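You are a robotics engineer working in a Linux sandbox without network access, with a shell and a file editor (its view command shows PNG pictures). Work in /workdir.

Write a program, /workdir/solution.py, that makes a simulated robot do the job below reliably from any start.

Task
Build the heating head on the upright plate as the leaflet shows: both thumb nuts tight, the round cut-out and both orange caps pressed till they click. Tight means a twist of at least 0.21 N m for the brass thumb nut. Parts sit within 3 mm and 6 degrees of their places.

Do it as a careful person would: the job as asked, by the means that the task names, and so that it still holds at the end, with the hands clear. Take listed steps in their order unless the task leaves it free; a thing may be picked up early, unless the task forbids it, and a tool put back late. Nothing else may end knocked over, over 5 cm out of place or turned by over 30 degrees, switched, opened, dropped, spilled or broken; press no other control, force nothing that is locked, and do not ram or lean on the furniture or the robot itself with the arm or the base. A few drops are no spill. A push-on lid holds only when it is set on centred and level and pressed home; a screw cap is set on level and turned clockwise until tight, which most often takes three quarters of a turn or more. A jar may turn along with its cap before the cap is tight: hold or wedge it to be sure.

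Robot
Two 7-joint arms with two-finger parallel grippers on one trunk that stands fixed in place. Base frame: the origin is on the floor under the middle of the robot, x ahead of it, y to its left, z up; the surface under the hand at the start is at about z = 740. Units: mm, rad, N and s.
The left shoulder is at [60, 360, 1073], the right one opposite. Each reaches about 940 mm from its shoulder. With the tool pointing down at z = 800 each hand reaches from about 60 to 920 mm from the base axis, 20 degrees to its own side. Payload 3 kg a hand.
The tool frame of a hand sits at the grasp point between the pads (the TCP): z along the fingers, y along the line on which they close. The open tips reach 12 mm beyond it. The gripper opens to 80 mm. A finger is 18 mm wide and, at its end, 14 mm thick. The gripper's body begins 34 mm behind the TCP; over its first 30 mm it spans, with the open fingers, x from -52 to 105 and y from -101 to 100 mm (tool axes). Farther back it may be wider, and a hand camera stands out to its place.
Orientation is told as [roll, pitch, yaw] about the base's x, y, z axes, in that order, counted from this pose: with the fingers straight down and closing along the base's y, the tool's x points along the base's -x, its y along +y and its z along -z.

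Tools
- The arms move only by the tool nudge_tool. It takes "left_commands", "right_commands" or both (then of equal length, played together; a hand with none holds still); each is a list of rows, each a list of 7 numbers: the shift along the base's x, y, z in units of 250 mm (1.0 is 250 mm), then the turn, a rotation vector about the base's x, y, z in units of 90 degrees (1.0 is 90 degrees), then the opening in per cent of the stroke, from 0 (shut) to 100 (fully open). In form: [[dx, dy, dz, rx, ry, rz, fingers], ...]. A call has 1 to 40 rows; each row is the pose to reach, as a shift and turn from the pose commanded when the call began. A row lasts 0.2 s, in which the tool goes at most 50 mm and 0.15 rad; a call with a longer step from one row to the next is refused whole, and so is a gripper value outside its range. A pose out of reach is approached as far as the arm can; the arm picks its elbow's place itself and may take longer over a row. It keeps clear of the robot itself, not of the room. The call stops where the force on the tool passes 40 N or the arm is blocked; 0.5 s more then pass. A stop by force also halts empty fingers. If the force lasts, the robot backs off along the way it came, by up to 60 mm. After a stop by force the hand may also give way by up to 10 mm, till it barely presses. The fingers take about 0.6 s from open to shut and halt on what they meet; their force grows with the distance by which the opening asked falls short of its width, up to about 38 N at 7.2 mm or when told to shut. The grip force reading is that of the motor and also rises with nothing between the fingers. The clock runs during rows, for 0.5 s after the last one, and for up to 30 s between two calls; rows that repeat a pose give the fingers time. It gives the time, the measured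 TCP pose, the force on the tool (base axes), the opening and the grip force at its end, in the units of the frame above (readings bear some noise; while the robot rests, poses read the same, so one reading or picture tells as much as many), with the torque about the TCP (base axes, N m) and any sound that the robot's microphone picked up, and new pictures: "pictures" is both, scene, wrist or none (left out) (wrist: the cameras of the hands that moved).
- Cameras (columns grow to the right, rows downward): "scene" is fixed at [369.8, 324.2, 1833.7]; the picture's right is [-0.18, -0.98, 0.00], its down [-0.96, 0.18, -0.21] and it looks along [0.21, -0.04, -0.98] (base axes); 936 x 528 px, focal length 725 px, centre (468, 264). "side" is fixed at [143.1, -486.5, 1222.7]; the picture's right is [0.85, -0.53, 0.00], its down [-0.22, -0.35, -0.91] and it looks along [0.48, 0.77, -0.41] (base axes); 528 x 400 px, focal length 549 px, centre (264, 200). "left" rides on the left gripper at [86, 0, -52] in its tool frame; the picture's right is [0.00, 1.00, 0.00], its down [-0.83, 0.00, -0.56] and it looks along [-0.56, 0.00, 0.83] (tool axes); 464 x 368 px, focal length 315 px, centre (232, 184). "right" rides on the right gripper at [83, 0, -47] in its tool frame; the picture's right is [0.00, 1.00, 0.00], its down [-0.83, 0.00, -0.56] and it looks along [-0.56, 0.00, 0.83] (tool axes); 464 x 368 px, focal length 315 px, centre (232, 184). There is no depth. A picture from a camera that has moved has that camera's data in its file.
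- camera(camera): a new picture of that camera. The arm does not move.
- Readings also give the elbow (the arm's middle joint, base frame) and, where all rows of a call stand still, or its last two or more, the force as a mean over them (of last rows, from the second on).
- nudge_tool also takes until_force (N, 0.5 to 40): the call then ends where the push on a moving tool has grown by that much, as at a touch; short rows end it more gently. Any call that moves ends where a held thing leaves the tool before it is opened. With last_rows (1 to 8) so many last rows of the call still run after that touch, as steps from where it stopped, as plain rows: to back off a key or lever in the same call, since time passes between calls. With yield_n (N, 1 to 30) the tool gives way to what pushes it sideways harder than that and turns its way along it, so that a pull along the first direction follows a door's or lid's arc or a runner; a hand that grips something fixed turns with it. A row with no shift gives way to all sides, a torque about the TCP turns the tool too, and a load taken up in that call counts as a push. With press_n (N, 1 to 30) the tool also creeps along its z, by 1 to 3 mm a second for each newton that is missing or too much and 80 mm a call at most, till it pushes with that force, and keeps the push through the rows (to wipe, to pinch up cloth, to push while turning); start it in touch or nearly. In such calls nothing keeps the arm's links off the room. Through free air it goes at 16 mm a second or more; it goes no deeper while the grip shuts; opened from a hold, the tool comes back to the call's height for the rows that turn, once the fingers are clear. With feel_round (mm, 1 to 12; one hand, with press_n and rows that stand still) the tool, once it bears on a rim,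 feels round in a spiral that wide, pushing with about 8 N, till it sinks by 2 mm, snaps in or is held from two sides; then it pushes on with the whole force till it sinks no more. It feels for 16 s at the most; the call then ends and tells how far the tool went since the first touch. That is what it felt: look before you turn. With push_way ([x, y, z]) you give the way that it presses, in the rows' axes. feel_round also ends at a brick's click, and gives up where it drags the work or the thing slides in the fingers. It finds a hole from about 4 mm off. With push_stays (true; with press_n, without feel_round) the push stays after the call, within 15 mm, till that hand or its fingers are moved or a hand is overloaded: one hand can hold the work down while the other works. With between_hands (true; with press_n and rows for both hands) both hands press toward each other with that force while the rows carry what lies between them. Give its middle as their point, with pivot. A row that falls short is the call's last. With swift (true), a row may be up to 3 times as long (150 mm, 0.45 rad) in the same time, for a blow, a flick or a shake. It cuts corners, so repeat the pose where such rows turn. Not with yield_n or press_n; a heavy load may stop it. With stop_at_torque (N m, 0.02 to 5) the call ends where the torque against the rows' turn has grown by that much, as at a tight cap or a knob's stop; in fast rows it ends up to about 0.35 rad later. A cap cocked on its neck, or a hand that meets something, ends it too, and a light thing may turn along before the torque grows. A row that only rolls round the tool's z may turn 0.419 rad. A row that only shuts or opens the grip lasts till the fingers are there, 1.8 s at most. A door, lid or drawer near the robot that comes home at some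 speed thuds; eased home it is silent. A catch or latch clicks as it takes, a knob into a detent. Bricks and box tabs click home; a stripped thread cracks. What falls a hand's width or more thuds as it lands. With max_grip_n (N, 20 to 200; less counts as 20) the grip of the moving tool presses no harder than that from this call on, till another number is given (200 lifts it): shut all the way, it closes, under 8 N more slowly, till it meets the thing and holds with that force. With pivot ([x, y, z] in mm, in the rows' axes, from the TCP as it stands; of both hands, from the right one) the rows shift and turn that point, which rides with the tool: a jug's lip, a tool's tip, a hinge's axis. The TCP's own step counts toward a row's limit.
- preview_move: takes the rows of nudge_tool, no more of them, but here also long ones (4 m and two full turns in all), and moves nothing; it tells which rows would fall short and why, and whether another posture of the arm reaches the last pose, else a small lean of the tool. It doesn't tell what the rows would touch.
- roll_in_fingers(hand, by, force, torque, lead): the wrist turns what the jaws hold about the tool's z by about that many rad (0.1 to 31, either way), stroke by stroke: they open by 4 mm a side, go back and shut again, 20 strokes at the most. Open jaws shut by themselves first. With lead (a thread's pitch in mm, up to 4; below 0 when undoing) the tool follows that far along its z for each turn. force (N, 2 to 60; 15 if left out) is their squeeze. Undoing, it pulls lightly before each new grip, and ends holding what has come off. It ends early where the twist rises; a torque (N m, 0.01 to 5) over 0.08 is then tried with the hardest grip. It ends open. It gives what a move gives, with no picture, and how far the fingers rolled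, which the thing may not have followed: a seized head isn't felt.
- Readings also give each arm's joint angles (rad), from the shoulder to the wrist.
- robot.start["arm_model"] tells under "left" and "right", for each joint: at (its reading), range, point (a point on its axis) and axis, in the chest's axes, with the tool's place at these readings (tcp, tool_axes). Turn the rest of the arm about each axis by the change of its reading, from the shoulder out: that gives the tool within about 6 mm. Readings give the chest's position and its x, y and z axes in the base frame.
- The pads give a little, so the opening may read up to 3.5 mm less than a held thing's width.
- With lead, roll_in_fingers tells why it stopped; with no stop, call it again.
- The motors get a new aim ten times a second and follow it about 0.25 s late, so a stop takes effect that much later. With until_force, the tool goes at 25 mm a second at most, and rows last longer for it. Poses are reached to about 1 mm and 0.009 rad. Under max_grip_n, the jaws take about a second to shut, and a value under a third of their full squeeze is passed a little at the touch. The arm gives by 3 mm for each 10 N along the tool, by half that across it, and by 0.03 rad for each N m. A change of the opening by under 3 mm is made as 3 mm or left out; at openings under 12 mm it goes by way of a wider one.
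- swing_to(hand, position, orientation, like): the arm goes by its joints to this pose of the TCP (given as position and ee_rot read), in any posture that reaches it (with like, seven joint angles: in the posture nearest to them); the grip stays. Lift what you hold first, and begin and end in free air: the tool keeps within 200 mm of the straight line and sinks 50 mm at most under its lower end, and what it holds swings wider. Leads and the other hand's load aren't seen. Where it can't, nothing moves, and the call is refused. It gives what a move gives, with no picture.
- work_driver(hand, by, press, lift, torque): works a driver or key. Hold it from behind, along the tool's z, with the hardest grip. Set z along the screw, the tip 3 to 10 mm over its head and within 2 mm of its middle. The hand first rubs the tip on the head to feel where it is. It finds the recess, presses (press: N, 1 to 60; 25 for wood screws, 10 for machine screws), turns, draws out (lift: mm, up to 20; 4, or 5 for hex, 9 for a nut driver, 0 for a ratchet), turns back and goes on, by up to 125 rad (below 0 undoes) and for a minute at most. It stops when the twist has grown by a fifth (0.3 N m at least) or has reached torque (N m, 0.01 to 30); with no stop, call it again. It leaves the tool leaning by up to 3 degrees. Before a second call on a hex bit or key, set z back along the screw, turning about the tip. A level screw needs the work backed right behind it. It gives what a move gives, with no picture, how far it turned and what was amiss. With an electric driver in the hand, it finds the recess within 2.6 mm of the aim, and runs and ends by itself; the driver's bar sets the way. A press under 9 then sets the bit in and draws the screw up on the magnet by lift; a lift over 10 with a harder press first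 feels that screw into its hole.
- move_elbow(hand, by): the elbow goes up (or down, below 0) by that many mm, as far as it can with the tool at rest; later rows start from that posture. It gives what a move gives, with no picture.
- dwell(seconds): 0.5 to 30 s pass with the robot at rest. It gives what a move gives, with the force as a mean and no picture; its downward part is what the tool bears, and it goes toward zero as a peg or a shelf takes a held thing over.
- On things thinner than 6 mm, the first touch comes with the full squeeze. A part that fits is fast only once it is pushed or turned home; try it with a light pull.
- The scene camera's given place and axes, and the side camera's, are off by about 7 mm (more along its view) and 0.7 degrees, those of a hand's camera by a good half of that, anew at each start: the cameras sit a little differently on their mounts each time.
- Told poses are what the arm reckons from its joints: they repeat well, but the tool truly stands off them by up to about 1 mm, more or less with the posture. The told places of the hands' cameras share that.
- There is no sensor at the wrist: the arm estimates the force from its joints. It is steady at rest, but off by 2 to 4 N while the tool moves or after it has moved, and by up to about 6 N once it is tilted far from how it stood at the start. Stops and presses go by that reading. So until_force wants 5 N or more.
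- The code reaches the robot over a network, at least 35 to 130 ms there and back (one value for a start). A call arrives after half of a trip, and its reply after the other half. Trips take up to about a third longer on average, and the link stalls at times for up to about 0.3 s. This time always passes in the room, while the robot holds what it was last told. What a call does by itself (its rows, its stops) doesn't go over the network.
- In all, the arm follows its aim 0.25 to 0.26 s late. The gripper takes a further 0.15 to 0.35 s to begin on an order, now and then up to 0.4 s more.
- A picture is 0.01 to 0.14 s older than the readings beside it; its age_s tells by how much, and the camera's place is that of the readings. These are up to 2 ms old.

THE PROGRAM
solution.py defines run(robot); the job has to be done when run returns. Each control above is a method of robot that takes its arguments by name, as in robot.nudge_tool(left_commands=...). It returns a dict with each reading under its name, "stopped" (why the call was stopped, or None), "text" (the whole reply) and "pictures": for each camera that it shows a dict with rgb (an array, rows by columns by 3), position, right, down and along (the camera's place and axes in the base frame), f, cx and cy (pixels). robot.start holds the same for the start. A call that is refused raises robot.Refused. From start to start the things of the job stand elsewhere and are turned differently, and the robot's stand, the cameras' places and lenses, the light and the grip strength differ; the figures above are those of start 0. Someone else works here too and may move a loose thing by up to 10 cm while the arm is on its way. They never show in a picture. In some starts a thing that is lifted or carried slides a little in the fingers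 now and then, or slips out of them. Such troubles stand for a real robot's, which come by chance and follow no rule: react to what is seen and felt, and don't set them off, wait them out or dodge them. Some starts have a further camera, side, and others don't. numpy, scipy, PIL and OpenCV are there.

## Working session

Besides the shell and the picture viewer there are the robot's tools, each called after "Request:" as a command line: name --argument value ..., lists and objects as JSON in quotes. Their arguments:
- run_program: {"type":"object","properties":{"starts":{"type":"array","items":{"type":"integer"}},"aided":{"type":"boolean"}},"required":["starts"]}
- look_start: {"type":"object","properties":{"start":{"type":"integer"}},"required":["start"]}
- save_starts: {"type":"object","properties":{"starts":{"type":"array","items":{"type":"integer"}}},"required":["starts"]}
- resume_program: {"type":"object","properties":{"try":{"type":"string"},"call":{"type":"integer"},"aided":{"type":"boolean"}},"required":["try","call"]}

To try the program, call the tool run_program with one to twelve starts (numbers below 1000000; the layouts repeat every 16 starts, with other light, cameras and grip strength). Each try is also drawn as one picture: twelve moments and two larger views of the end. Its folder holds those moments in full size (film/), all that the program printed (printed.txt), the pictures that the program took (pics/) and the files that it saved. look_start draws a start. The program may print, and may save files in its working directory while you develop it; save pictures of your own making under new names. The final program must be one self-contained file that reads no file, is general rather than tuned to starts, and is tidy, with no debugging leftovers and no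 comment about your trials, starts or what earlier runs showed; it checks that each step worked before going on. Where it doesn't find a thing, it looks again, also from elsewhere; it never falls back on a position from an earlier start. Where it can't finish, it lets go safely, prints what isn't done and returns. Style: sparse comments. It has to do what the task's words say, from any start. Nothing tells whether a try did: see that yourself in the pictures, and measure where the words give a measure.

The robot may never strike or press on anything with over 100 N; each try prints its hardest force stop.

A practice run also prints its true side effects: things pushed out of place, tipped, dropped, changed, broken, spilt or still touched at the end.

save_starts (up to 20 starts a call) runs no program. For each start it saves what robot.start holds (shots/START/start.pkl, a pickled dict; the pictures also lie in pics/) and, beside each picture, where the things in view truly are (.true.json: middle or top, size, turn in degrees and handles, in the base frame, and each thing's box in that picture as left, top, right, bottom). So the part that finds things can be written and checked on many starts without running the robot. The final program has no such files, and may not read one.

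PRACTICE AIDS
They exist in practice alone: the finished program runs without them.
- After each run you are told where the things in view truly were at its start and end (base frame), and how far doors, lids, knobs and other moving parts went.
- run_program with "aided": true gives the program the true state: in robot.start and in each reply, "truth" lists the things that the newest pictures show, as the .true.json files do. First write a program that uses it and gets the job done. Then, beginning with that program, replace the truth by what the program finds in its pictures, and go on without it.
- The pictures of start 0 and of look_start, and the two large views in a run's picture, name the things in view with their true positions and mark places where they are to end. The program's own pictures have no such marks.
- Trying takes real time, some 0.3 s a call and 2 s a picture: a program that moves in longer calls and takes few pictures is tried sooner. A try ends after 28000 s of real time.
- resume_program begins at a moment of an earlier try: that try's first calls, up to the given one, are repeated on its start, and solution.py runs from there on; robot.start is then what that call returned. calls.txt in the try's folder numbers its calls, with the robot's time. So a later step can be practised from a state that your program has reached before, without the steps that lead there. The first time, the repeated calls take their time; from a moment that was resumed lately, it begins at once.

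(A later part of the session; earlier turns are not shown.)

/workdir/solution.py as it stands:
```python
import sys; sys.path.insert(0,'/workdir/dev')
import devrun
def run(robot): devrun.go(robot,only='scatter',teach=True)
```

```bash
cd /workdir; cat src/d_plan.py
```

```text
# ---------------------------------------------------------------- free space

RANDOM = np.random.default_rng(0)
CORNER, CELLS = np.array([150, -400]), np.array([950, 1500])
WORKTOP = np.array([(290, -200), (900, 950)])
PITCH_RANGE, SWIVELS = (-31 * DEG, 46 * DEG), (0.0, -0.45, 0.45, -0.9, 0.9)
WALL, NECK, LEEWAY = 1025.0, 207.0, 14


def on_worktop(points, margin):
    return ((points[..., :2] > WORKTOP[0] + margin) & (points[..., :2] < WORKTOP[1] - margin)).all(-1)


def surface(low, high, spacing):
    """Points over the faces of a box."""
    ticks = [np.linspace(a, b, int(np.ceil((b - a) / spacing)) + 1) for a, b in zip(low, high)]
    grid = np.stack(np.meshgrid(*ticks), -1).reshape(-1, 3)
    return grid[((grid == low) | (grid == high)).any(1)]


def finger_points(width, slack):
    """What the fingers sweep as they shut on a thing of that width, from `slack` further out."""
    inner, outer = width / 2, width / 2 + slack
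    one = [surface((-9, inner, -6), (9, outer + 14, TIP), 3)]
    one += [surface((-10.5, inner + 0.3 * back, -back), (10.5, outer + min(26, 11 + 0.6 * back), -back), 4)
            for back in range(10, 36, 4)]
    return np.vstack([np.vstack(one), np.vstack(one) * (1, -1, 1)])


BODY = np.vstack([surface((-18, -101, -50), (18, 101, -34), 7), surface((-24, -101, -92), (24, 101, -56), 9),
                  surface((-53, -19, -80), (-24, 19, -42), 8), surface((24, -9, -72), (88, 9, -54), 8),
                  apply(pose((86, 0, -52)) @ turn(Y, -34 * DEG), surface((-12, -13, -23), (12, 13, 2), 7))])
WRIST = np.vstack([loop(circle(radius, 36), -back) for back, radius in ((96, 34), (106, 45), (125, 45), (150, 47),
                                                                         (175, 50), (205, 54))])
BOWL = np.array([(np.cos(2.4 * i) * np.sin(a), np.sin(2.4 * i) * np.sin(a), -np.cos(a))
                 for i, a in enumerate(np.arccos(np.linspace(1, 0, 45)))])


def link_points(kinematics, joints):
    """The underside of the links above the hand, as a chain of balls."""
    tools, axes, points = kinematics.forward(joints)
    along, forearm, hinge, wrist = tools[:, :3, 2], axes[:, 4], axes[:, 5], points[:, 5]
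    neck = tools[:, :3, 3] - NECK * along
    balls = [((neck + wrist) / 2, 50), (wrist + 10 * hinge, 51), (wrist - 35 * hinge, 53), (wrist - 80 * hinge, 53),
             (wrist - 75 * hinge + 60 * forearm, 48)]
    balls += [(wrist + back * forearm - 35 * hinge, 68) for back in (130, 190, 250)]
    return np.hstack([centre[:, None] + radius * BOWL for centre, radius in balls])


class Terrain:
    """The height of all that stands about, and how far the arm's links keep off it.

    A hand that is clear of it is also clear further up.
    """

    def __init__(self, things, clutter=TABLE, leeway=LEEWAY):
        points = np.vstack([np.zeros((0, 3, 3)), *[thing.mesh.triangles for thing in things]])
        depth = 1e4 / (points[..., 2:] - 600)
        _, near = rasterize(np.dstack([(points[..., 1::-1] - CORNER[::-1]) * depth, depth]), 1, (0, 0), CELLS[::-1])
        clutter = np.broadcast_to(np.float32(clutter), CELLS // 5).repeat(5, 0).repeat(5, 1)
        self.maps, self.leeway = {0: np.maximum(np.float32(600 + 1e4 * near), clutter)}, leeway

    def heights(self, points, margin=0):
        if margin not in self.maps:
            disc = np.hypot(*np.indices((2 * margin + 1,) * 2) - margin) < margin + 0.4
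            self.maps[margin] = cv2.dilate(self.maps[0], disc.astype(np.uint8))
        cells = (points[..., :2] - CORNER + 0.5).astype(int).clip(0, CELLS - 1)
        return self.maps[margin][cells[..., 0], cells[..., 1]]

    def sink(self, points, margin):
        return (self.heights(points, margin) - points[..., 2]).max(-1)

    def lift(self, tools, points, margin):
        """How far each tool pose has to rise for these points of it to be clear."""
        return np.concatenate([self.sink(points @ some[:, :3, :3].transpose(0, 2, 1) + some[:, None, :3, 3], margin)
                               for some in np.array_split(tools, 1 + len(tools) // 80)])

    def hand_lift(self, tools, width, slack, margin, headroom=1.0):
        return np.maximum(self.lift(tools, finger_points(width, slack), margin) + headroom,
                          self.lift(tools, np.vstack([BODY, WRIST]), margin + 3) + margin + 1)

    def arm_lift(self, kinematics, joints, margin):
        return self.sink(link_points(kinematics, joints), margin) + 0.6 * margin


def raised(tools, lifts):
    result = np.array(tools)
    result[..., 2, 3] += lifts
    return result


def past_wall(tools, kinematics, joints):
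    """How far the hand or the links reach beyond the line that they must keep from the side wall."""
    hand = tools[:, 1, :3] @ BODY.T + tools[:, 1, 3:]
    return np.maximum(hand.max(1), link_points(kinematics, joints)[..., 1].max(1)) - WALL


def strain(tools, terrain, kinematics, swivel):
    """What tool poses cost by bringing the arm near its limits or its links near things."""
    joints, room = kinematics.solve(tools, swivel)
    beyond = past_wall(tools, kinematics, joints)
    outreach = np.linalg.norm(tools[:, :2, 3] - NECK * tools[:, :2, 2] - kinematics.points[0, :2], axis=1)
    costs = (10 * (0.35 - room).clip(0) + (0.25 * terrain.arm_lift(kinematics, joints, 28)).clip(0, 4)
             + 0.05 * (beyond + 40).clip(0) + 0.15 * (310 - outreach).clip(0) + 2 * np.abs(swivel))
    touches = terrain.arm_lift(kinematics, joints, terrain.leeway) > 0
    return np.where((room < 0.08) | touches | (beyond > 0), np.inf, costs)


def least_strain(tools, terrain, kinematics, enough):
    """The same with the best swivel for each pose; none is tried where it cannot get the cost under `enough`."""
    costs = strain(tools, terrain, kinematics, 0.0)
    hard = np.flatnonzero((costs > 1) & (enough > 1))
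    hard = hard[kinematics.solve(tools[hard])[1] > 0.03] if len(hard) else hard
    if len(hard):
        others = strain(tools[hard].repeat(4, 0), terrain, kinematics, np.tile(SWIVELS[1:], len(hard)))
        costs[hard] = np.minimum(costs[hard], others.reshape(-1, 4).min(1))
    return costs


def first_fit(tools, costs, terrain, kinematics, limit=np.inf):
    """The least cost under the limit, the arm's strain included, and the number of the tool pose that has it."""
    best, order = (limit, None), np.argsort(costs)[:np.isfinite(costs).sum()]
    for first in range(0, min(len(order), 1500), 60):
        batch = order[first:first + 60]
        if costs[batch[0]] >= best[0]:
            break
        total = costs[batch] + least_strain(tools[batch], terrain, kinematics, best[0] - costs[batch])
        if total.min() < best[0]:
            best = total.min(), batch[total.argmin()]
    return best


def tool_grid(yaws, pitches, rolls=(0,), *extras, jitter=0):
    """Tool poses at the origin for all combinations of these angles in degrees, and those combinations."""
    yaw, pitch, roll, *extras = (a.ravel() for a in np.meshgrid(yaws, pitches, rolls, *extras))
    angles = ([yaw, roll, pitch] + RANDOM.uniform(-jitter, jitter, (3, len(yaw)))) * DEG
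    tools = np.tile(np.eye(4), (len(yaw), 1, 1))
    tools[:, :3, :3] = Rotation.from_euler("ZXY", angles.T).as_matrix() @ DOWN[:3, :3]
    return tools, angles[0], angles[2], angles[1], *extras


def plan_view(target, distance, terrain, lowest, kinematics, mount, start, earlier):
    """A tool pose that shows a point from about that far, and from another side than the earlier eyes did."""
    tools, _, _, _, far = tool_grid(np.arange(0, 360, 20), (-10, 5, 20, 35), (0,), (1, 1.25, 1.55, 1.9, 2.4))
    back = tools[:, :3, :3] @ mount[:3, :3] @ unit((0, 0.1, -1))
    tools[:, :3, 3] = target + back * distance * far[:, None] - tools[:, :3, :3] @ mount[:3, 3]
    sight = target + back[:, None] * np.arange(12, distance, 5)[:, None]
    turned = np.arccos(((tools[:, :3, :3] * start[:3, :3]).sum((1, 2)) / 2 - 0.5).clip(-1, 1))
    costs = 4 * (far - 1) + 0.4 * turned + 2 * (0.85 - back[:, 2]).clip(0)
    costs += 3.0 * (terrain.sink(sight, 0) > 0) + 3.0 * (terrain.sink(sight, 9) > 0)
    for eye in earlier:
        costs += 5 * np.exp((back @ unit(eye - target) - 1) / 0.1)
    costs[(terrain.hand_lift(tools, 40, 20, 9, 12) > 0) | (tools[:, 2, 3] < lowest + TIP)] = np.inf
    _, index = first_fit(tools, costs, terrain, kinematics)
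    return None if index is None else tools[index]


def plan_route(start, joints, end, terrain, lowest, kinematics, opening, load):
    """Waypoints that rise and cross over to a pose; they turn the wrist the way it can go."""
    path = kinematics.forward(np.linspace(joints, kinematics.solve(end)[0][0], 25))[0]
    path[:, :3, 3] += np.linspace(start[:3, 3] - path[0, :3, 3], end[:3, 3] - path[-1, :3, 3], len(path))
    postures = kinematics.solve(path, joints[2])[0]
    path[:, 1, 3] -= past_wall(path, kinematics, postures).clip(0)
    path[0], path[-1] = start, end
    steps = np.array([gap(a, b) for a, b in zip(path, path[1:])]).sum(0)
    margin = 3 if gap(start, raised(end, start[2, 3] - end[2, 3]))[0] < 10 and steps[1] < 0.1 else 12
    dense = np.array([blend(a, b, share) for a, b in zip(path, path[1:]) for share in (0, 0.33, 0.67)])
    points = np.vstack([finger_points(opening, 0)[::3], BODY, WRIST, load])
    lifts = np.maximum(terrain.lift(dense, points, margin) + margin,
                       terrain.arm_lift(kinematics, postures, terrain.leeway if margin == 3 else 45).repeat(3)[:-3])
    if margin > 3:
        lifts = np.maximum(lifts, lowest - (dense[:, 2, :3] @ points.T + dense[:, 2, 3:]).min(1))
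    count = int(np.clip(max(steps[0] / 36, steps[1] / 0.12) + 2, 2, len(path)))
    chosen = np.linspace(0, len(dense) - 1, count).round().astype(int)
    heights = ndimage.maximum_filter1d(dense[:, 2, 3] + lifts, 2 * chosen[1] + 5)[chosen]
    heights[[0, -1]] = np.maximum(heights[[0, -1]], (start[2, 3], end[2, 3]))
    heights = np.minimum(np.maximum.accumulate(heights), np.maximum.accumulate(heights[::-1])[::-1])
    return [raised(tool, height - tool[2, 3]) for tool, height in zip([*dense[chosen[:-1]], end], heights)]


# ---------------------------------------------------------------- grasps

@dataclass
class Hold:
    """How a part is held: all in its own frame."""
    width: float
    zone: tuple
    tips: float
    across: np.ndarray = None
    centre: tuple = (0, 0)
    slides: tuple = (0, -3, 3, -6, 6)
    lean: float = 11 * DEG
    headroom: float = 1.0


LONG = {"across": X, "slides": (0, -10, 10, -22, 22, -35, 35, -46, 46, -56, 56)}
HOLDS = {
    "element": Hold(42, (66, 118), 102, Y, slides=(0,), lean=42 * DEG),
    "link": Hold(13, (22, 36.5), 28, lean=21 * DEG), "sensor": Hold(13, (30, 42), 32, lean=21 * DEG),
    "bead": Hold(15, (0.7, 12.3), 3), "spacer": Hold(16, (0.7, 17.3), 6),
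    "shield": Hold(53, (0, 12), 1.5, **LONG), "pad": Hold(44, (0, 10), 1.5, **LONG),
    "flange": Hold(50, (0, 10), 1.5, **LONG),
    "tag": Hold(15.5, (1, 9), 1.5, Y, (-28.5, 0), (0, -3, 3, 6, 9, 12, 14)),
    "washer": Hold(16, (0, 1.8), -1, slides=(0, -3, 3), headroom=-0.5),
    "nut": Hold(28, (5.7, 14.3), 7, lean=5 * DEG), "cutout": Hold(16, (0.8, 16), 8),
    "bush": Hold(15, (8, 18.3), 9.5), "cap": Hold(13, (0, 14), 3),
}
STUBBY = ("bead", "spacer", "nut", "cutout", "bush", "cap")
CLEARANCES = ((5.0, 3, 0.0), (3.5, 2, 1.0), (2.0, 1, 3.0))
TOPPLES, TWO_STAGES = 20 * DEG, 11.0


@dataclass
class Grasp:
    """A firm grasp squares the part up in the jaws; any other only serves to move it."""
    tool: np.ndarray
    opening: float
    cost: float
    firm: bool = True


def overhang(tools):
    """How far the pads reach below the TCP."""
    return 9 * np.abs(tools[..., 2, 0]) - TIP * tools[..., 2, 2]


def righting_pitch(name, in_hand):
    """The hand's pitch at which a part that is held like this stands upright."""
    axis = in_hand[..., :3, 2]
    if name in EITHER_WAY_UP:
        axis = axis * np.where(axis[..., 2:] > 0, -1, 1)
    return np.arctan2(axis[..., 0], -axis[..., 2])


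def grasp_candidates(thing, firm, jitter):
    """Tool poses round a part, the line that each one grips, and what it costs by its awkwardness alone."""
    hold, axis = HOLDS[thing.name], thing.pose[:3, 2]
    across = np.cross(Z, axis) if hold.across is None else thing.pose[:3, :3] @ hold.across
    any_skew = not firm and thing.name in STUBBY
    yaws = heading(across) / DEG + (np.arange(0, 360, 10) if any_skew or hold.across is None and abs(axis[2]) > 0.98
                                    else np.add.outer((-90, 90), (0, -8, 8)).ravel())
    rolls = (0, -7, 7, -14, 14) if firm else (0, -12, 12, -22, 22)
    tools, yaw, pitch, roll, slide = tool_grid(yaws, range(-30, 51, 10), rolls, hold.slides, jitter=jitter)
    closing = tools[:, :3, 1]
    skew = np.arcsin(np.abs(closing @ axis).clip(0, 1)) if hold.across is None else np.arccos(
        np.abs(closing @ across).clip(0, 1))
    low, high = hold.zone
    line = apply(thing.pose, [(*hold.centre, z) for z in np.linspace(max(low, high - 18), high, 15)])
    way = np.column_stack([np.cos(yaw), np.sin(yaw), 0 * yaw]) if hold.across is None else np.cross(axis, across)
    sideways = way * slide[:, None]
    tips = apply(thing.pose, (*hold.centre, hold.tips))[2] if axis[2] > 0.9 else line[:, 2].min() - 5
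    tools[:, :3, 3] = line.mean(0) + sideways - (TIP - 2 if thing.name == "washer" else 3) * tools[:, :3, 2]
    tools[:, 2, 3] = tips + overhang(tools)
    lines = line + sideways[:, None] * (hold.across is not None)
    costs = 1.5 * np.abs(pitch) + 3 * np.abs(roll) + np.abs(slide) * (0.06 if hold.across is X else 0.25)
    costs += 14 * skew if firm else TWO_STAGES + 1 + 5 * np.minimum(skew, np.pi / 2 - skew)
    costs += 3 * (np.abs(slide) > 25) + 8 * (not firm and axis[2] < -0.5 and thing.name not in EITHER_WAY_UP)
    keep = skew < (np.inf if any_skew else (16 if firm else 40) * DEG)
    return tools[keep], lines[keep], costs[keep]


def regrasp_costs(thing, tools):
    """What it costs that a part cannot go straight to its place from these grasps."""
    hold = HOLDS[thing.name]
    in_hand = inverse(tools) @ thing.pose
    pitch = righting_pitch(thing.name, in_hand)
    rest = pitch.clip(*PITCH_RANGE)
    up = np.column_stack([np.sin(rest), 0 * rest, -np.cos(rest)])
    foot = in_hand[:, :3, :3] @ (*hold.centre, 0) + in_hand[:, :3, 3]
    fall = (foot * up).sum(1) + 9 * np.abs(up[:, 0]) - TIP * up[:, 2] + 1
    fall, tilt = fall.clip(0) * (thing.name not in EITHER_WAY_UP), np.abs(pitch - rest)
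    stays_over = (np.abs(pitch) > 100 * DEG) * 3 * tilt
    costs = np.where(tilt < TOPPLES, 3 + 12 * tilt + 0.6 * fall, TWO_STAGES + stays_over * (thing.pose[2, 2] < -0.5))
    return (np.abs(pitch) > hold.lean) * costs


def plan_grasp(thing, terrain, kinematics, limit=np.inf, jitters=(0, 5, 5)):
    """The best way to take a part from a terrain that leaves it out; None if none costs less than the limit.

    While only awkward ways are known, more are tried at angles that are off the grid by so many degrees.
    """
    hold, best = HOLDS[thing.name], None
    length, headroom = min(hold.zone[1] - hold.zone[0], 18), hold.headroom
    for jitter, firm in itertools.product(jitters, (True, False)):
        if jitter and limit < (7 if thing.pose[2, 2] > 0.9 else 13):
            break
        tools, lines, costs = grasp_candidates(thing, firm, jitter)
        width = hold.width if firm else np.hypot(hold.width, np.ptp(thing.shape.corners[:, 2]) * (thing.name in STUBBY))
        for tool in thing.shunned:
            costs += 3 * (np.abs(tools[:, :3, 1] @ tool[:3, 1]) > 0.93) + (tools[:, :3, 0] @ tool[:3, 0] > 0.98)
        batches = np.array_split(np.argsort(costs), 1 + len(costs) // 300)
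        for batch, (slack, margin, penalty) in itertools.product(batches, CLEARANCES):
            if not len(batch) or costs[batch[0]] + penalty >= limit:
                continue
            sparse = np.vstack([finger_points(width, slack)[::5], BODY[::11]])
            lifts = terrain.lift(tools[batch], sparse, margin) + headroom
            near = batch[lifts < (16 if thing.pose[2, 2] < 0.9 else hold.zone[1] - hold.tips)]
            if not len(near):
                continue
            poses = raised(tools[near], terrain.hand_lift(tools[near], width, slack, margin, headroom).clip(0))
            local = (lines[near] - poses[:, None, :3, 3]) @ poses[:, :3, :3]
            depth = (TIP + 1 - headroom - hold.width / 2 * np.abs(poses[:, 2:3, 1])
                     + 2 * np.abs(poses[:, :2, 1] @ thing.pose[:2, 2:3]))
            share = ((np.abs(local[..., 0]) < 8) & (local[..., 2] > -6) & (local[..., 2] < depth)).mean(1)
            total = costs[near] + penalty + firm * regrasp_costs(thing, poses)
            total += 5 * (1 - share * length / min(0.85 * length, 9)).clip(0)
            total[share * length < min(0.7 * length, 3.5)] = np.inf
            limit, index = first_fit(poses, total, terrain, kinematics, limit)
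            if index is not None:
                best = Grasp(poses[index], min(width + 2 * slack, FULL_OPENING), limit, firm)
    return best


def squared_up(name, in_hand):
    """Where the shutting jaws bring a part that stood like this between them."""
    hold = HOLDS[name]
    middle = apply(in_hand, (*hold.centre, np.mean(hold.zone)))
    way = in_hand[:3, :3] @ (Z if hold.across is None else hold.across)
    aligned = unit(way * (1, 0, 1)) if hold.across is None else Y * np.sign(way[1])
    swing = spin(unit(np.cross(way, aligned)) * angle_between(way, aligned))
    return pose(middle * (1, 0, 1), swing) @ pose(-middle) @ in_hand


def plan_release(part, goals, terrain, kinematics, most, costs=0.0):
    """The best tool pose that brings a held part to one of these poses, or at most `most` above it."""
    tools, width, best, limit = np.asarray(goals) @ inverse(part.pose), part.gripped, None, np.inf
    for slack, margin, penalty in ((5.0, 4, 0.0), (4.0, 2, 0.5), (2.5, 1, 1.5)):
        lifts = terrain.hand_lift(tools, width, slack, margin, 0.3)
        total, lifts = np.where(lifts <= most, costs + penalty + 0.15 * lifts.clip(0), np.inf), lifts.clip(0)
        limit, index = first_fit(raised(tools, lifts), total, terrain, kinematics, limit)
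        if index is not None:
            best = Grasp(raised(tools[index], lifts[index]), width + 2 * slack, limit)
    return best


def open_spots(terrain, near, radius, shoulder):
    """Bare places on the table that the hand gets at from all sides, and what each costs."""
    heights = terrain.maps[0][::5, ::5]
    places = np.moveaxis(np.indices(heights.shape), 0, -1) * 5.0 + CORNER
    room = [5 * ndimage.distance_transform_edt(heights < TABLE + above) for above in (2, 25, 60)]
    costs = (0.15 * (radius + 35 - room[0]).clip(0) + 0.03 * (100 - room[1]).clip(0) + 0.03 * (160 - room[2]).clip(0)
             + 0.02 * (np.abs(np.linalg.norm(places - shoulder[:2], axis=-1) - 470) - 70).clip(0)
             + 0.003 * np.linalg.norm(places - near[:2], axis=-1))
    costs[(room[0] < radius + 8) | ~on_worktop(places, 90)] = np.inf
    for _ in range(4):
        best = np.unravel_index(costs.argmin(), costs.shape)
        yield places[best], costs[best]
        costs[np.linalg.norm(places - places[best], axis=-1) < 50] = np.inf


def plan_set_down(part, tool, terrain, kinematics):
    """How to put a held part on a bare place: upright if the hand can tilt that far, else turned by a quarter."""
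    pitch, upright = np.arcsin(tool[2, 0]), righting_pitch(part.name, part.pose)
    nearest = np.clip(upright, *np.multiply(PITCH_RANGE, 1.8 if HOLDS[part.name].across is X else 1))
    if part.firm and (abs(upright - nearest) < TOPPLES or abs(wrap(upright - pitch)) > 120 * DEG):
        pitch = nearest
    else:
        tool = pose(tool[:3, 3]) @ turn(Z, np.pi / 2) @ pose(rotation=tool[:3, :3])
    goals, costs = [], []
    for spot, cost in open_spots(terrain, tool[:3, 3], part.shape.radius, kinematics.points[0]):
        for yaw in np.arange(0, 360, 15) * DEG:
            goal = Thing(part.name, tool_pose((0, 0, 0), yaw, pitch) @ part.pose)
            goals.append(shift(*spot - goal.centre[:2], TABLE - goal.mesh.triangles[..., 2].min()) @ goal.pose)
            costs.append(cost + 0.3 * gap(tool, tool_pose(tool[:3, 3], yaw, pitch))[1])
    return plan_release(part, goals, terrain, kinematics, 25, np.array(costs))


def free_slides(part, terrain):
    """Shifts by which a part can slide without meeting anything, the shortest first."""
    points = part.mesh.triangles.reshape(-1, 3)
    for distance, angle in itertools.product((25, 60, 100, 150, 200), np.arange(0, 360, 15) * DEG):
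        path = np.outer(np.linspace(0, distance, 2 + distance // 6), (np.cos(angle), np.sin(angle), 0))
        if (terrain.heights(points[::3] + path[1:, None], 4 * (distance > 25)).max() < points[:, 2].min() + 2
                and on_worktop(part.centre + path[-1], 30)):
            yield path[-1]


def plan_drag(part, terrain, kinematics):
    """Tool poses along which the shut fingers can slide a part to where it can be grasped, or None."""
    offsets = (0, -55, 55) if HOLDS[part.name].across is X else (0,)
    tools, _, pitch, roll, offset = tool_grid(np.arange(0, 360, 15), np.arange(-28, 50, 7), (0, -10, 10), offsets)
    spots = part.centre + np.outer(offset, part.pose[:3, 1])
    tools[:, :3, 3] = spots - TIP * tools[:, :3, 2]
    tools[:, 2, 3] = Terrain([part]).heights(spots, 8) + overhang(tools)
    costs = np.where(terrain.hand_lift(tools, 0, 0, 2, 0) > 0, np.inf, 3 * np.abs(pitch) + 5 * np.abs(roll))
    chosen = np.argsort(costs)[:300].repeat(len(SWIVELS))
    swivels = np.resize(SWIVELS, len(chosen))
    totals = costs[chosen] + strain(tools[chosen], terrain, kinematics, swivels)
    chosen, swivels = (array[np.argsort(totals)[:50]] for array in (chosen, swivels))
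    best, limit = None, 30 if np.isfinite(totals).any() else 0
    for slide in free_slides(part, terrain):
        moved = Thing(part.name, pose(slide) @ part.pose)
        grasp = plan_grasp(moved, terrain, kinematics, min(limit - totals.min() - 0.01 * norm(slide), 16), (0,))
        if not grasp:
            continue
        paths = np.array([pose(step) @ tools[chosen] for step in np.linspace(0, slide, 2 + int(norm(slide) / 25))])
        worst = np.max([np.where(terrain.hand_lift(poses, 0, 0, 2, 0) > 0, np.inf,
                                 strain(poses, terrain, kinematics, swivels)) for poses in paths], 0)
        pushing = 0.02 * (2 * np.abs(offset) - offset * (unit(slide) @ part.pose[:3, 1]))
        total = (costs + pushing)[chosen] + worst + 0.01 * norm(slide) + grasp.cost
        if total.min() < limit:
            best, limit = paths[:, total.argmin()], total.min() - 1
    return best
```

```bash
cd /workdir; cat src/b_arm.py src/c_sight.py; cat dev/build.py
```

```text
# ---------------------------------------------------------------- arm

DOWN = pose(rotation=np.diag([-1.0, 1.0, -1.0]))
FULL_OPENING, TIP = 80.0, 12.0


def tool_pose(position, yaw=0.0, pitch=0.0, roll=0.0):
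    """With the fingers down the camera lies towards -x; a positive pitch raises it."""
    return pose(position) @ turn(Z, yaw) @ turn(Y, pitch) @ turn(X, roll) @ DOWN


def blend(start, end, share):
    between = spin(rotvec(end @ inverse(start)) * share) @ start[:3, :3]
    return pose(start[:3, 3] + (end[:3, 3] - start[:3, 3]) * share, between)


def gap(start, end):
    return norm(end[:3, 3] - start[:3, 3]), norm(rotvec(end @ inverse(start)))


class Kinematics:
    def __init__(self, model, chest):
        self.zero = np.array(model["at"])
        self.axes = np.array([unit(axis) for axis in model["axis"]]) @ chest[:3, :3].T
        self.points = apply(chest, model["point"])
        self.tool = chest @ pose(model["tcp"], Rotation.from_matrix(np.transpose(model["tool_axes"])).as_matrix())
        self.low, self.high = np.transpose(model["range"])

    def forward(self, joints):
        """For rows of joint angles: the tool poses, and each joint's axis and a point on it."""
        frame = np.tile(np.eye(4), (len(joints), 1, 1))
        axes, points = np.empty((2, len(joints), 7, 3))
        for i, (axis, point) in enumerate(zip(self.axes, self.points)):
            axes[:, i], points[:, i] = frame[:, :3, :3] @ axis, frame[:, :3, :3] @ point + frame[:, :3, 3]
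            step = np.tile(np.eye(4), (len(joints), 1, 1))
            step[:, :3, :3] = Rotation.from_rotvec(np.outer(joints[:, i] - self.zero[i], axis)).as_matrix()
            step[:, :3, 3] = point - step[:, :3, :3] @ point
            frame = frame @ step
        return frame @ self.tool, axes, points

    def solve(self, targets, swivel=0.0):
        """Postures for these tool poses, and each one's distance from trouble in rad.

        The swivel is the angle of the third joint, which swings the elbow to one side.
        """
        targets = np.reshape(targets, (-1, 4, 4))
        offset = targets[:, :3, 3] - 200 * targets[:, :3, 2] - self.points[0]
        azimuth = np.arctan2(offset[:, 1], offset[:, 0])
        yaw = np.arctan2(-targets[:, 0, 1], targets[:, 1, 1])
        middle = (self.low[6] + self.high[6]) / 2
        joints = np.tile([0.0, 0.2, 0.0, 1.7, 0.0, 1.2, 0.0], (len(targets), 1))
        joints[:, 0], joints[:, 2], joints[:, 6] = -azimuth - swivel, swivel, wrap(yaw - azimuth - middle) + middle
        ease = np.array([1, 1, 0.02, 1, 1, 1, 1])
        for _ in range(20):
            frames, axes, points = self.forward(joints)
            turned = Rotation.from_matrix(targets[:, :3, :3] @ frames[:, :3, :3].transpose(0, 2, 1))
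            error = np.hstack([(targets[:, :3, 3] - frames[:, :3, 3]) / 400, turned.as_rotvec()])
            slopes = np.dstack([np.cross(axes, frames[:, None, :3, 3] - points) / 400, axes]) * ease[:, None]
            normal = slopes.transpose(0, 2, 1) @ slopes + 1e-3 * np.eye(6)
            step = ease * (slopes @ np.linalg.solve(normal, error[..., None]))[..., 0]
            joints = np.clip(joints + step / np.abs(step / 0.5).max(1, keepdims=True).clip(1), self.low, self.high)
        room = np.minimum(joints - self.low, self.high - joints).min(1)
        room = np.min([room, joints[:, 3] - 0.55, joints[:, 5] + 0.15], 0)
        return joints, np.where(np.abs(error).max(1) < 3e-3, room, -1.0)


class Arm:
    def __init__(self, robot, side):
        self.robot, self.side, self.reading = robot, side, robot.start
        self.opening, self.aim, self.sounds = self.width, self.pose, ""

    def read(self, name):
        return np.array(self.reading[f"{self.side}_{name}"], float)

    @property
    def pose(self):
        return pose(self.read("position"), Rotation.from_euler("xyz", self.read("ee_rot")).as_matrix()) @ DOWN

    @property
    def position(self):
        return self.read("position")

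    @property
    def width(self):
        return float(self.read("width"))

    @property
    def force(self):
        return self.read("wrist_force")

    @property
    def joints(self):
        return self.read("joint angles")

    def swing(self, tool, joints):
        """Goes by the joints to a pose, in the posture nearest to these angles; tells whether it could."""
        angles = Rotation.from_matrix(tool[:3, :3] @ DOWN[:3, :3]).as_euler("xyz")
        try:
            self.reading = self.robot.swing_to(hand=self.side, position=tool[:3, 3].tolist(),
                                               orientation=angles.tolist(), like=joints.tolist())
        except self.robot.Refused:
            return False
        self.aim = self.pose
        return not self.reading["stopped"]

    def play(self, poses, **options):
        """One call with a row for each pose; tells why it ended early, if it did."""
        percent = np.clip(100 * self.opening / FULL_OPENING, 0, 100)
        rows = [[*(p[:3, 3] - self.aim[:3, 3]) / 250, *rotvec(p @ inverse(self.aim)) / (np.pi / 2), percent]
                for p in poses]
        self.reading = self.robot.nudge_tool(**{f"{self.side}_commands": np.array(rows).tolist()}, **options)
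        self.sounds += str(self.reading.get("heard", ""))
        distance, angle = gap(self.pose, poses[-1])
        stopped = self.reading["stopped"]
        if stopped or "press_n" in options or "yield_n" in options:
            self.aim = self.pose
        elif distance > 1.3 + 0.3 * norm(self.force) or angle > 0.015:
            self.aim, stopped = self.pose, "off course"
        else:
            self.aim = blend(poses[-1], self.pose, 0.2 if norm(self.force) < 3 else 0)
        return stopped

    def move(self, *waypoints, step=40.0, rest=0, **options):
        """Straight lines through the waypoints; tells why the move ended early, if it did."""
        poses = [self.aim]
        for end in waypoints:
            start = poses[-1]
            distance, angle = gap(start, end)
            count = int(max(1, np.ceil(distance / step), np.ceil(angle / 0.13)))
            poses += [blend(start, end, (i + 1) / count) for i in range(count)]
        poses = poses[1:] + poses[-1:] * rest
        for first in range(0, len(poses), 36):
            stopped = self.play(poses[first:first + 36], **options)
            if stopped:
                return stopped
        return None

    def grip(self, opening, **options):
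        self.opening = opening
        self.play([self.aim] * 2, **options)

    def roll(self, angle, lead, torque):
        """Turns what the jaws hold clockwise and opens them; tells whether it resisted with that torque."""
        self.reading = self.robot.roll_in_fingers(hand=self.side, by=angle, lead=lead, torque=float(torque), force=40)
        self.opening, self.aim = self.width, self.pose
        return "rose to the torque" in str(self.reading["stopped"])


# ---------------------------------------------------------------- pictures

LAYERS = {"stem": (9, 12, 24), "e1": (9, 24, 24), "dn2": (1, 96, 32), "e2": (9, 32, 32), "dn3": (1, 128, 40),
          "e3": (9, 40, 40), "dn4": (1, 160, 40), "e4": (9, 40, 40), "f4": (9, 40, 40), "up3": (1, 40, 40),
          "d3": (9, 40, 40), "up2": (1, 40, 32), "d2": (9, 32, 32), "up1": (1, 32, 24), "d1": (9, 24, 32),
          "head": (1, 32, 25)}
LOOK_ALIKES = (("spacer", "washer", "cutout", "bush", "rod"), ("shield", "plate"), ("pad", "wood"),
               ("nut", "tag", "sensor"), ("tube", "flange"))


def alike(a, b):
    return a == b or any(a in group and b in group for group in LOOK_ALIKES)


KIN = np.array([[alike(a, b) for b in CLASSES] for a in CLASSES])


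@cache
def weights():
    """Per layer: the taps as signed bytes, then their scale and the biases as floats."""
    stream, layers = io.BytesIO(lzma.decompress(base64.b85decode("".join(WEIGHTS.split())))), {}
    for name, shape in LAYERS.items():
        taps = np.frombuffer(stream.read(np.prod(shape)), np.int8).reshape(shape)
        scale, bias = np.frombuffer(stream.read(4 * shape[2]), "<f2").astype(np.float32).reshape(2, -1)
        layers[name] = taps * scale, bias
    return layers


def segment(rgb):
    """For each cell of 2 x 2 pixels, how likely each class and each kind of surface is."""
    def layer(name, x):
        taps, bias = weights()[name]
        if len(taps) == 1:
            return x @ taps[0] + bias
        height, width, padded = *x.shape[:2], np.pad(x, ((1, 1), (1, 1), (0, 0)))
        return sum((padded[i // 3:, i % 3:][:height, :width] @ tap for i, tap in enumerate(taps)), bias)

    def residual(name, x):
        return (layer(name, x) + x).clip(0)

    def down(name, x):
        return layer(name, np.dstack([x[::2, ::2], x[::2, 1::2], x[1::2, ::2], x[1::2, 1::2]])).clip(0)

    def up(name, x):
        return layer(name, x).repeat(2, 0).repeat(2, 1)

    height, width = rgb.shape[:2]
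    rgb = np.pad(rgb, ((0, -height % 16), (0, -width % 16), (0, 0)), "edge")
    colours = np.log((rgb + 30.0) / (170, 160, 145)) @ np.transpose([(1, 1, 1), (6, -6, 0), (3, 3, -6)])
    first = residual("e1", down("stem", colours.astype(np.float32)))
    second = residual("e2", down("dn2", first))
    third = residual("e3", down("dn3", second))
    x = residual("f4", residual("e4", down("dn4", third)))
    x = residual("d2", up("up2", residual("d3", up("up3", x) + third)) + second)
    scores = layer("head", layer("d1", up("up1", x) + first).clip(0))[:height // 2, :width // 2]
    return [(softmax(part, -1) * 255 + 0.5).astype(np.uint8) for part in np.split(scores, [len(CLASSES)], -1)]


def sample(image, points):
    """The image's values at these (column, row) points; zero outside of it."""
    return ndimage.map_coordinates(image, np.moveaxis(points[..., ::-1], -1, 0), np.float32, order=1)


class Camera(Thing):
    """The hand camera in the tool frame, with the gains that give the table its usual colour."""

    def __init__(self, picture, tool):
        axes = Rotation.from_matrix(np.transpose([picture[axis] for axis in ("right", "down", "along")]))
        super().__init__("camera", inverse(tool) @ pose(picture["position"], axes.as_matrix()), True,
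                         prism(rectangle(1, 1), -1, 1, "background"))
        self.gains = np.ones(3)

    def balance(self, pictures):
        self.gains = (160, 148, 127) / np.median([p["rgb"][::4, ::4] for p in pictures], (0, 1, 2)).clip(20)


class View:
    """A labelled picture of the hand camera."""

    def __init__(self, picture, tool, width, mount):
        self.classes, self.kinds = segment((picture["rgb"] * mount.gains).clip(0, 255))
        self.focal, self.centre = picture["f"] / 2, np.array([picture["cx"], picture["cy"]]) / 2 - 0.5
        self.size = np.array(self.kinds.shape[1::-1])
        self.tool, self.width, self.mount = tool, width, mount
        self.fingers = Thing("fingers", np.eye(4), True, fingers(width))

    def camera(self, held=False):
        return self.mount.pose if held else self.tool @ self.mount.pose

    def to_camera(self, thing):
        return inverse(self.camera(thing.held)) @ thing.pose

    def project(self, points, held=False):
        """The cells that show these points, and their depths."""
        local = apply(inverse(self.camera(held)), points)
        return local[..., :2] / local[..., 2:].clip(5) * self.focal + self.centre, local[..., 2]

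    def bounds(self, things, margin=0.0):
        corners = [apply(thing.pose, thing.shape.corners) for thing in things]
        cells = np.vstack([self.project(c, thing.held)[0] for c, thing in zip(corners, things)])
        return np.floor(cells.min(0) - margin).clip(0, self.size), np.ceil(cells.max(0) + margin).clip(0, self.size)


class Window:
    """The part of a view round some things (or all of it), with the other things drawn into it once."""

    def __init__(self, view, things, others, margin=10.0, detail=3):
        low, high = view.bounds(things, margin) if things else (np.zeros(2), view.size)
        self.view, self.low, self.cells = view, low, (high - low).astype(int)
        self.scale = int(np.clip(170 / np.sqrt(self.cells.prod() + 1), 1, detail))
        self.region = np.s_[int(low[1]):int(high[1]), int(low[0]):int(high[0])]
        self.maps, self.backdrop = {}, (-1, 0, 0.0)
        if self.cells.min() > 3:
            near = [other for other in [*others, view.fingers] if other not in things and self.overlaps(other)]
            _, labels, nearness = self.draw(near)
            self.backdrop = -1, labels, nearness

    def overlaps(self, thing):
        low, high = self.view.bounds([thing])
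        return (np.minimum(high, self.low + self.cells) > np.maximum(low, self.low)).all()

    def place(self, points):
        """Which of these points fall inside, the rows and columns of their cells, and their depths."""
        cells, depths = self.view.project(points)
        inside = ((cells > self.low) & (cells < self.low + self.cells - 1)).all(-1) & (depths > 20)
        column, row = np.moveaxis(((cells - self.low) * inside[..., None] + 0.5).astype(int), -1, 0)
        return inside, (row, column), depths

    def draw(self, things):
        """Per pixel: which of the things shows (-1 for none), the label and the inverse depth."""
        size = self.cells * self.scale
        if not things:
            return np.full(size[::-1], -1), np.zeros(size[::-1], int), np.zeros(size[::-1])
        mesh = join([thing.shape.at(self.view.to_camera(thing)) for thing in things])
        centre = (self.view.centre - self.low + 0.5) * self.scale - 0.5
        index, nearness = rasterize(mesh.triangles, self.view.focal * self.scale, centre, size)
        owners = np.repeat(np.arange(len(things)), [len(thing.shape.labels) for thing in things])
        front = nearness > self.backdrop[2]
        return [np.where(front, new, old) for new, old in zip((owners[index], mesh.labels[index], nearness),
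                                                              self.backdrop)]

    def likelihood(self, members, kind=None):
        """How likely each cell shows one of these classes, and that kind of surface if one is given."""
        key = members.tobytes(), kind
        if key not in self.maps:
            self.maps[key] = self.view.classes[self.region][..., members].sum(-1, np.float32) / 255
            if kind is not None:
                self.maps[key] *= self.view.kinds[self.region][..., kind] / np.float32(255)
        return self.maps[key]

    def resemblance(self, number):
        return 0.6 * self.likelihood(np.arange(len(CLASSES)) == number) + 0.4 * self.likelihood(KIN[number])

    def outline(self, things):
        """Points on the drawn edges: their things, cells, normals, depths and the labels on either side."""
        owners, labels, nearness = (a.ravel() for a in self.draw(things))
        width, height = self.cells * self.scale
        keys, inner = owners * 100 + labels, np.zeros((height, width), bool)
        inner[3:-4, 3:-4] = True
        pairs = [np.flatnonzero((keys != np.roll(keys, -step)) & inner.ravel()) + [[0], [step]] for step in (1, width)]
        a, b = np.hstack(pairs)
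        apart = np.abs(nearness[a] - nearness[b]) > (1 + 3 / (self.view.focal * self.scale * nearness[a] + 1e-9)
                                                     ) * nearness[a] * nearness[b]
        side_a, side_b = labels[a] % 3 == SIDE, labels[b] % 3 == SIDE
        first = np.where(apart | (side_a == side_b), nearness[a] > nearness[b], side_a) & (nearness[a] > 0)
        a, b = np.where(first, a, b), np.where(first, b, a)
        keep = np.flatnonzero((owners[a] >= 0) & (labels[a] != labels[b]) & (labels[a] > 2))
        keep = keep[::1 + len(keep) // (400 + 100 * len(things))]
        a, b = a[keep], b[keep]
        around = np.array([(i, j) for i in range(-2, 3) for j in range(-2, 3)])
        inside = keys[a[:, None] + around @ (1, width)] == keys[a, None]
        outside = keys[b[:, None] + around @ (1, width)] == keys[b, None]
        pixel_a, pixel_b = np.column_stack([a % width, a // width]), np.column_stack([b % width, b // width])
        normals = (outside * 1.0 - inside) @ (around / (1 + 0.3 * (around ** 2).sum(1))[:, None]) + pixel_b - pixel_a
        normals /= np.linalg.norm(normals, axis=1, keepdims=True) + 1e-9
        cells = ((pixel_a + pixel_b) / 2 + 0.5) / self.scale - 0.5
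        return owners[a], cells, normals, 1 / nearness[a], labels[a], labels[b]

    def search(self, cells, normals, inner, outer, reach):
        """How far along each normal the picture has that edge, and how plain it is there."""
        steps = np.linspace(-2 * reach, 2 * reach, 2 * int(2.5 * reach + 1) + 1)
        points = (cells[:, None] + normals[:, None] * steps[:, None]).clip(0, self.cells - 1)
        drops = np.zeros((len(cells), len(steps) - 1))
        for a, b in set(zip(inner, outer)):
            chosen, members = (inner == a) & (outer == b), KIN[a // 3]
            if a // 3 == b // 3:
                fall, rise = (np.diff(sample(self.likelihood(members, c % 3), points[chosen])) for c in (a, b))
                drops[chosen] = np.minimum(-fall, rise)
            else:
                members = np.arange(len(CLASSES)) == a // 3 if members[b // 3] else members
                drops[chosen] = -np.diff(sample(self.likelihood(members), points[chosen]))
        places = (steps[1:] + steps[:-1]) / 2
        drops = drops.clip(0) * np.exp(-0.5 * (places / reach) ** 2)
        strength = drops.sum(1)
        return drops @ places / (strength + 1e-6), strength.clip(0, 1)

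    def overlap(self, thing):
        """In cells: what is seen of the thing as drawn, what is drawn or seen, and what could be seen."""
        owners, labels, _ = self.draw([thing])
        shrink = partial(cv2.resize, dsize=self.cells, interpolation=cv2.INTER_AREA)
        common = either = 0.0
        for number in set(thing.shape.labels // 3) - {0}:
            drawn = shrink(np.float32((owners == 0) & (labels // 3 == number)))
            taken = shrink(np.float32((owners < 0) & (KIN[number][labels // 3] | (labels % 3 == MARK))))
            seen = self.resemblance(number)
            near = cv2.dilate(drawn, np.ones((9, 9), np.uint8)) * (1 - cv2.dilate(taken, np.ones((3, 3), np.uint8)))
            shared = np.minimum(drawn, seen)
            common, either = common + shared.sum(), either + (drawn + (seen - shared) * near).sum()
        kinds = np.dstack([shrink(np.float32((owners == 0) & (labels % 3 == kind))) for kind in range(3)])
        seen = self.view.kinds[self.region] / 255 * kinds.sum(2, keepdims=True)
        shared = np.minimum(kinds, seen).sum((0, 1))
        return common, either, kinds.sum(), shared, np.maximum(kinds, seen).sum((0, 1))


def windows_on(things, views, others, **options):
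    windows = [Window(view, things, others, **options) for view in views]
    return [window for window in windows if window.cells.min() > 3]


def agreement(thing, windows):
    """From 0 to 1, how well the pictures bear out a thing's pose; and how many cells of it they show."""
    if not windows:
        return 0.0, 0.0
    common, either, area, shared, kinds = (np.array(a) for a in zip(*[w.overlap(thing) for w in windows]))
    weight = 1 / np.sqrt(either + 20)
    shared, kinds = weight @ shared, weight @ kinds
    alike = (shared / (kinds + 1e-6)) @ np.sqrt(kinds) / (np.sqrt(kinds).sum() + 1e-6)
    return float(weight @ common / (weight @ either + 1e-6) * (0.5 + 0.5 * alike)), float(area.sum())


def fit(things, windows, spreads, reaches=(3, 2, 1.5, 1.2), mount_spread=None, play=0.4):
    """Moves the things, and the camera's mount if it has a spread, till their edges match the pictures.

    A spread tells how far a pose may be off, as shifts and turns along its frame's axes;
    `play` is how far the arm may be off its readings from one view to the next.
    """
    movers = [*things, windows[0].view.mount] if windows else []
    spreads = np.vstack([np.broadcast_to(spreads, (len(things), 6)), mount_spread or [1e-6] * 6])
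    stiffness, moved = 1 / spreads.ravel() ** 2, np.zeros(spreads.size)
    for reach in reaches if windows else ():
        matrix, vector = np.diag(stiffness), -stiffness * moved
        for window in windows:
            slopes, gaps = edge_equations(things, window, reach)
            whole = slopes.T @ np.column_stack([slopes, gaps])
            by_play = whole[:-3, -4:-1] @ inverse(whole[-3:, -4:-1] + np.eye(3) / play ** 2)
            whole = whole[:-3] - by_play @ whole[-3:]
            matrix, vector = matrix + whole[:, :-4], vector + whole[:, -1]
        step = np.linalg.solve(matrix, vector).reshape(-1, 6)
        step /= (np.linalg.norm(step[:, 3:], axis=1, keepdims=True) / 0.35).clip(1)
        moved += step.ravel()
        for mover, twist in zip(movers[:len(movers) - (mount_spread is None)], step):
            mover.move(twist)


def edge_equations(things, window, reach):
    """Weighted rows that tie the edges' gaps to moves of the things, of the mount and of the whole view."""
    view = window.view
    owners, cells, normals, depths, inner, outer = window.outline(things)
    gaps, weight = window.search(cells, normals, inner, outer, reach)
    rays = np.column_stack([(cells + window.low - view.centre) / view.focal, np.ones(len(cells))])
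    pulls = np.column_stack([normals, -(normals * rays[:, :2]).sum(1)]) * (view.focal / depths)[:, None]
    points, slopes = rays * depths[:, None], np.zeros((len(cells), 6 * len(things) + 9))
    for number, thing in enumerate(things):
        own, camera = owners == number, view.camera(thing.held)
        pull = pulls[own] @ camera[:3, :3].T
        slopes[own, 6 * number:6 * number + 6] = np.hstack([pull, np.cross(apply(camera, points[own]) - thing.centre,
                                                                           pull)])
        slopes[own, -3:] = 0 if thing.held else pull
        weight[own] *= min(1 / window.scale, 60 / (own.sum() + 1))
    slopes[:, -9:-3] = -np.hstack([pulls @ view.mount.pose[:3, :3].T, np.cross(points, pulls) @ view.mount.pose[:3, :3].T])
    scale = np.sqrt(weight / (1 + (2 * gaps / reach) ** 2)) / 0.5
    return slopes * scale[:, None], gaps * scale
"""build.py NET [qstep] : writes dev/weights.txt ; build.py : concatenates src into solution.py"""
import sys,pickle,glob,lzma,base64,numpy as np
def pack(net,q):
    sys.path.insert(0,'/workdir/dev'); from net import SHAPES
    P=pickle.load(open(net,'rb')); out=b''
    for k in SHAPES:
        W=P[k]; s=np.maximum(np.sqrt((W**2).mean((0,1)))*q,np.abs(W).max((0,1))/126).clip(1e-4).astype('<f2')
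        out+=np.round(W/s.astype('f4')).clip(-127,127).astype('i1').tobytes()+s.tobytes()+P[k+'b'].astype('<f2').tobytes()
    t=base64.b85encode(lzma.compress(out,format=lzma.FORMAT_XZ,filters=[dict(id=lzma.FILTER_LZMA2,preset=9,lc=0,lp=0,pb=0)])).decode()
    open('/workdir/dev/weights.txt','w').write('\n'.join(t[i:i+120] for i in range(0,len(t),120))); print(len(out),len(t))
def source():
    return ''.join(open(f).read() for f in sorted(glob.glob('/workdir/src/*.py')))+'\n\nWEIGHTS = """\n'+open('/workdir/dev/weights.txt').read()+'\n"""\n'
if __name__=='__main__':
    if len(sys.argv)>1: pack(sys.argv[1],float(sys.argv[2]) if len(sys.argv)>2 else .04)
    else: open('/workdir/solution.py','w').write(source())
```

```bash
cd /workdir/dev; ./bk; ./mk "limit=220"; cat ../solution.py; free -m | head -2
```

```text
import sys; sys.path.insert(0,'/workdir/dev')
import devrun
def run(robot): devrun.go(robot,limit=220)
               total        used        free      shared  buff/cache   available
Mem:            3984         689        2556          14         989        3294
```

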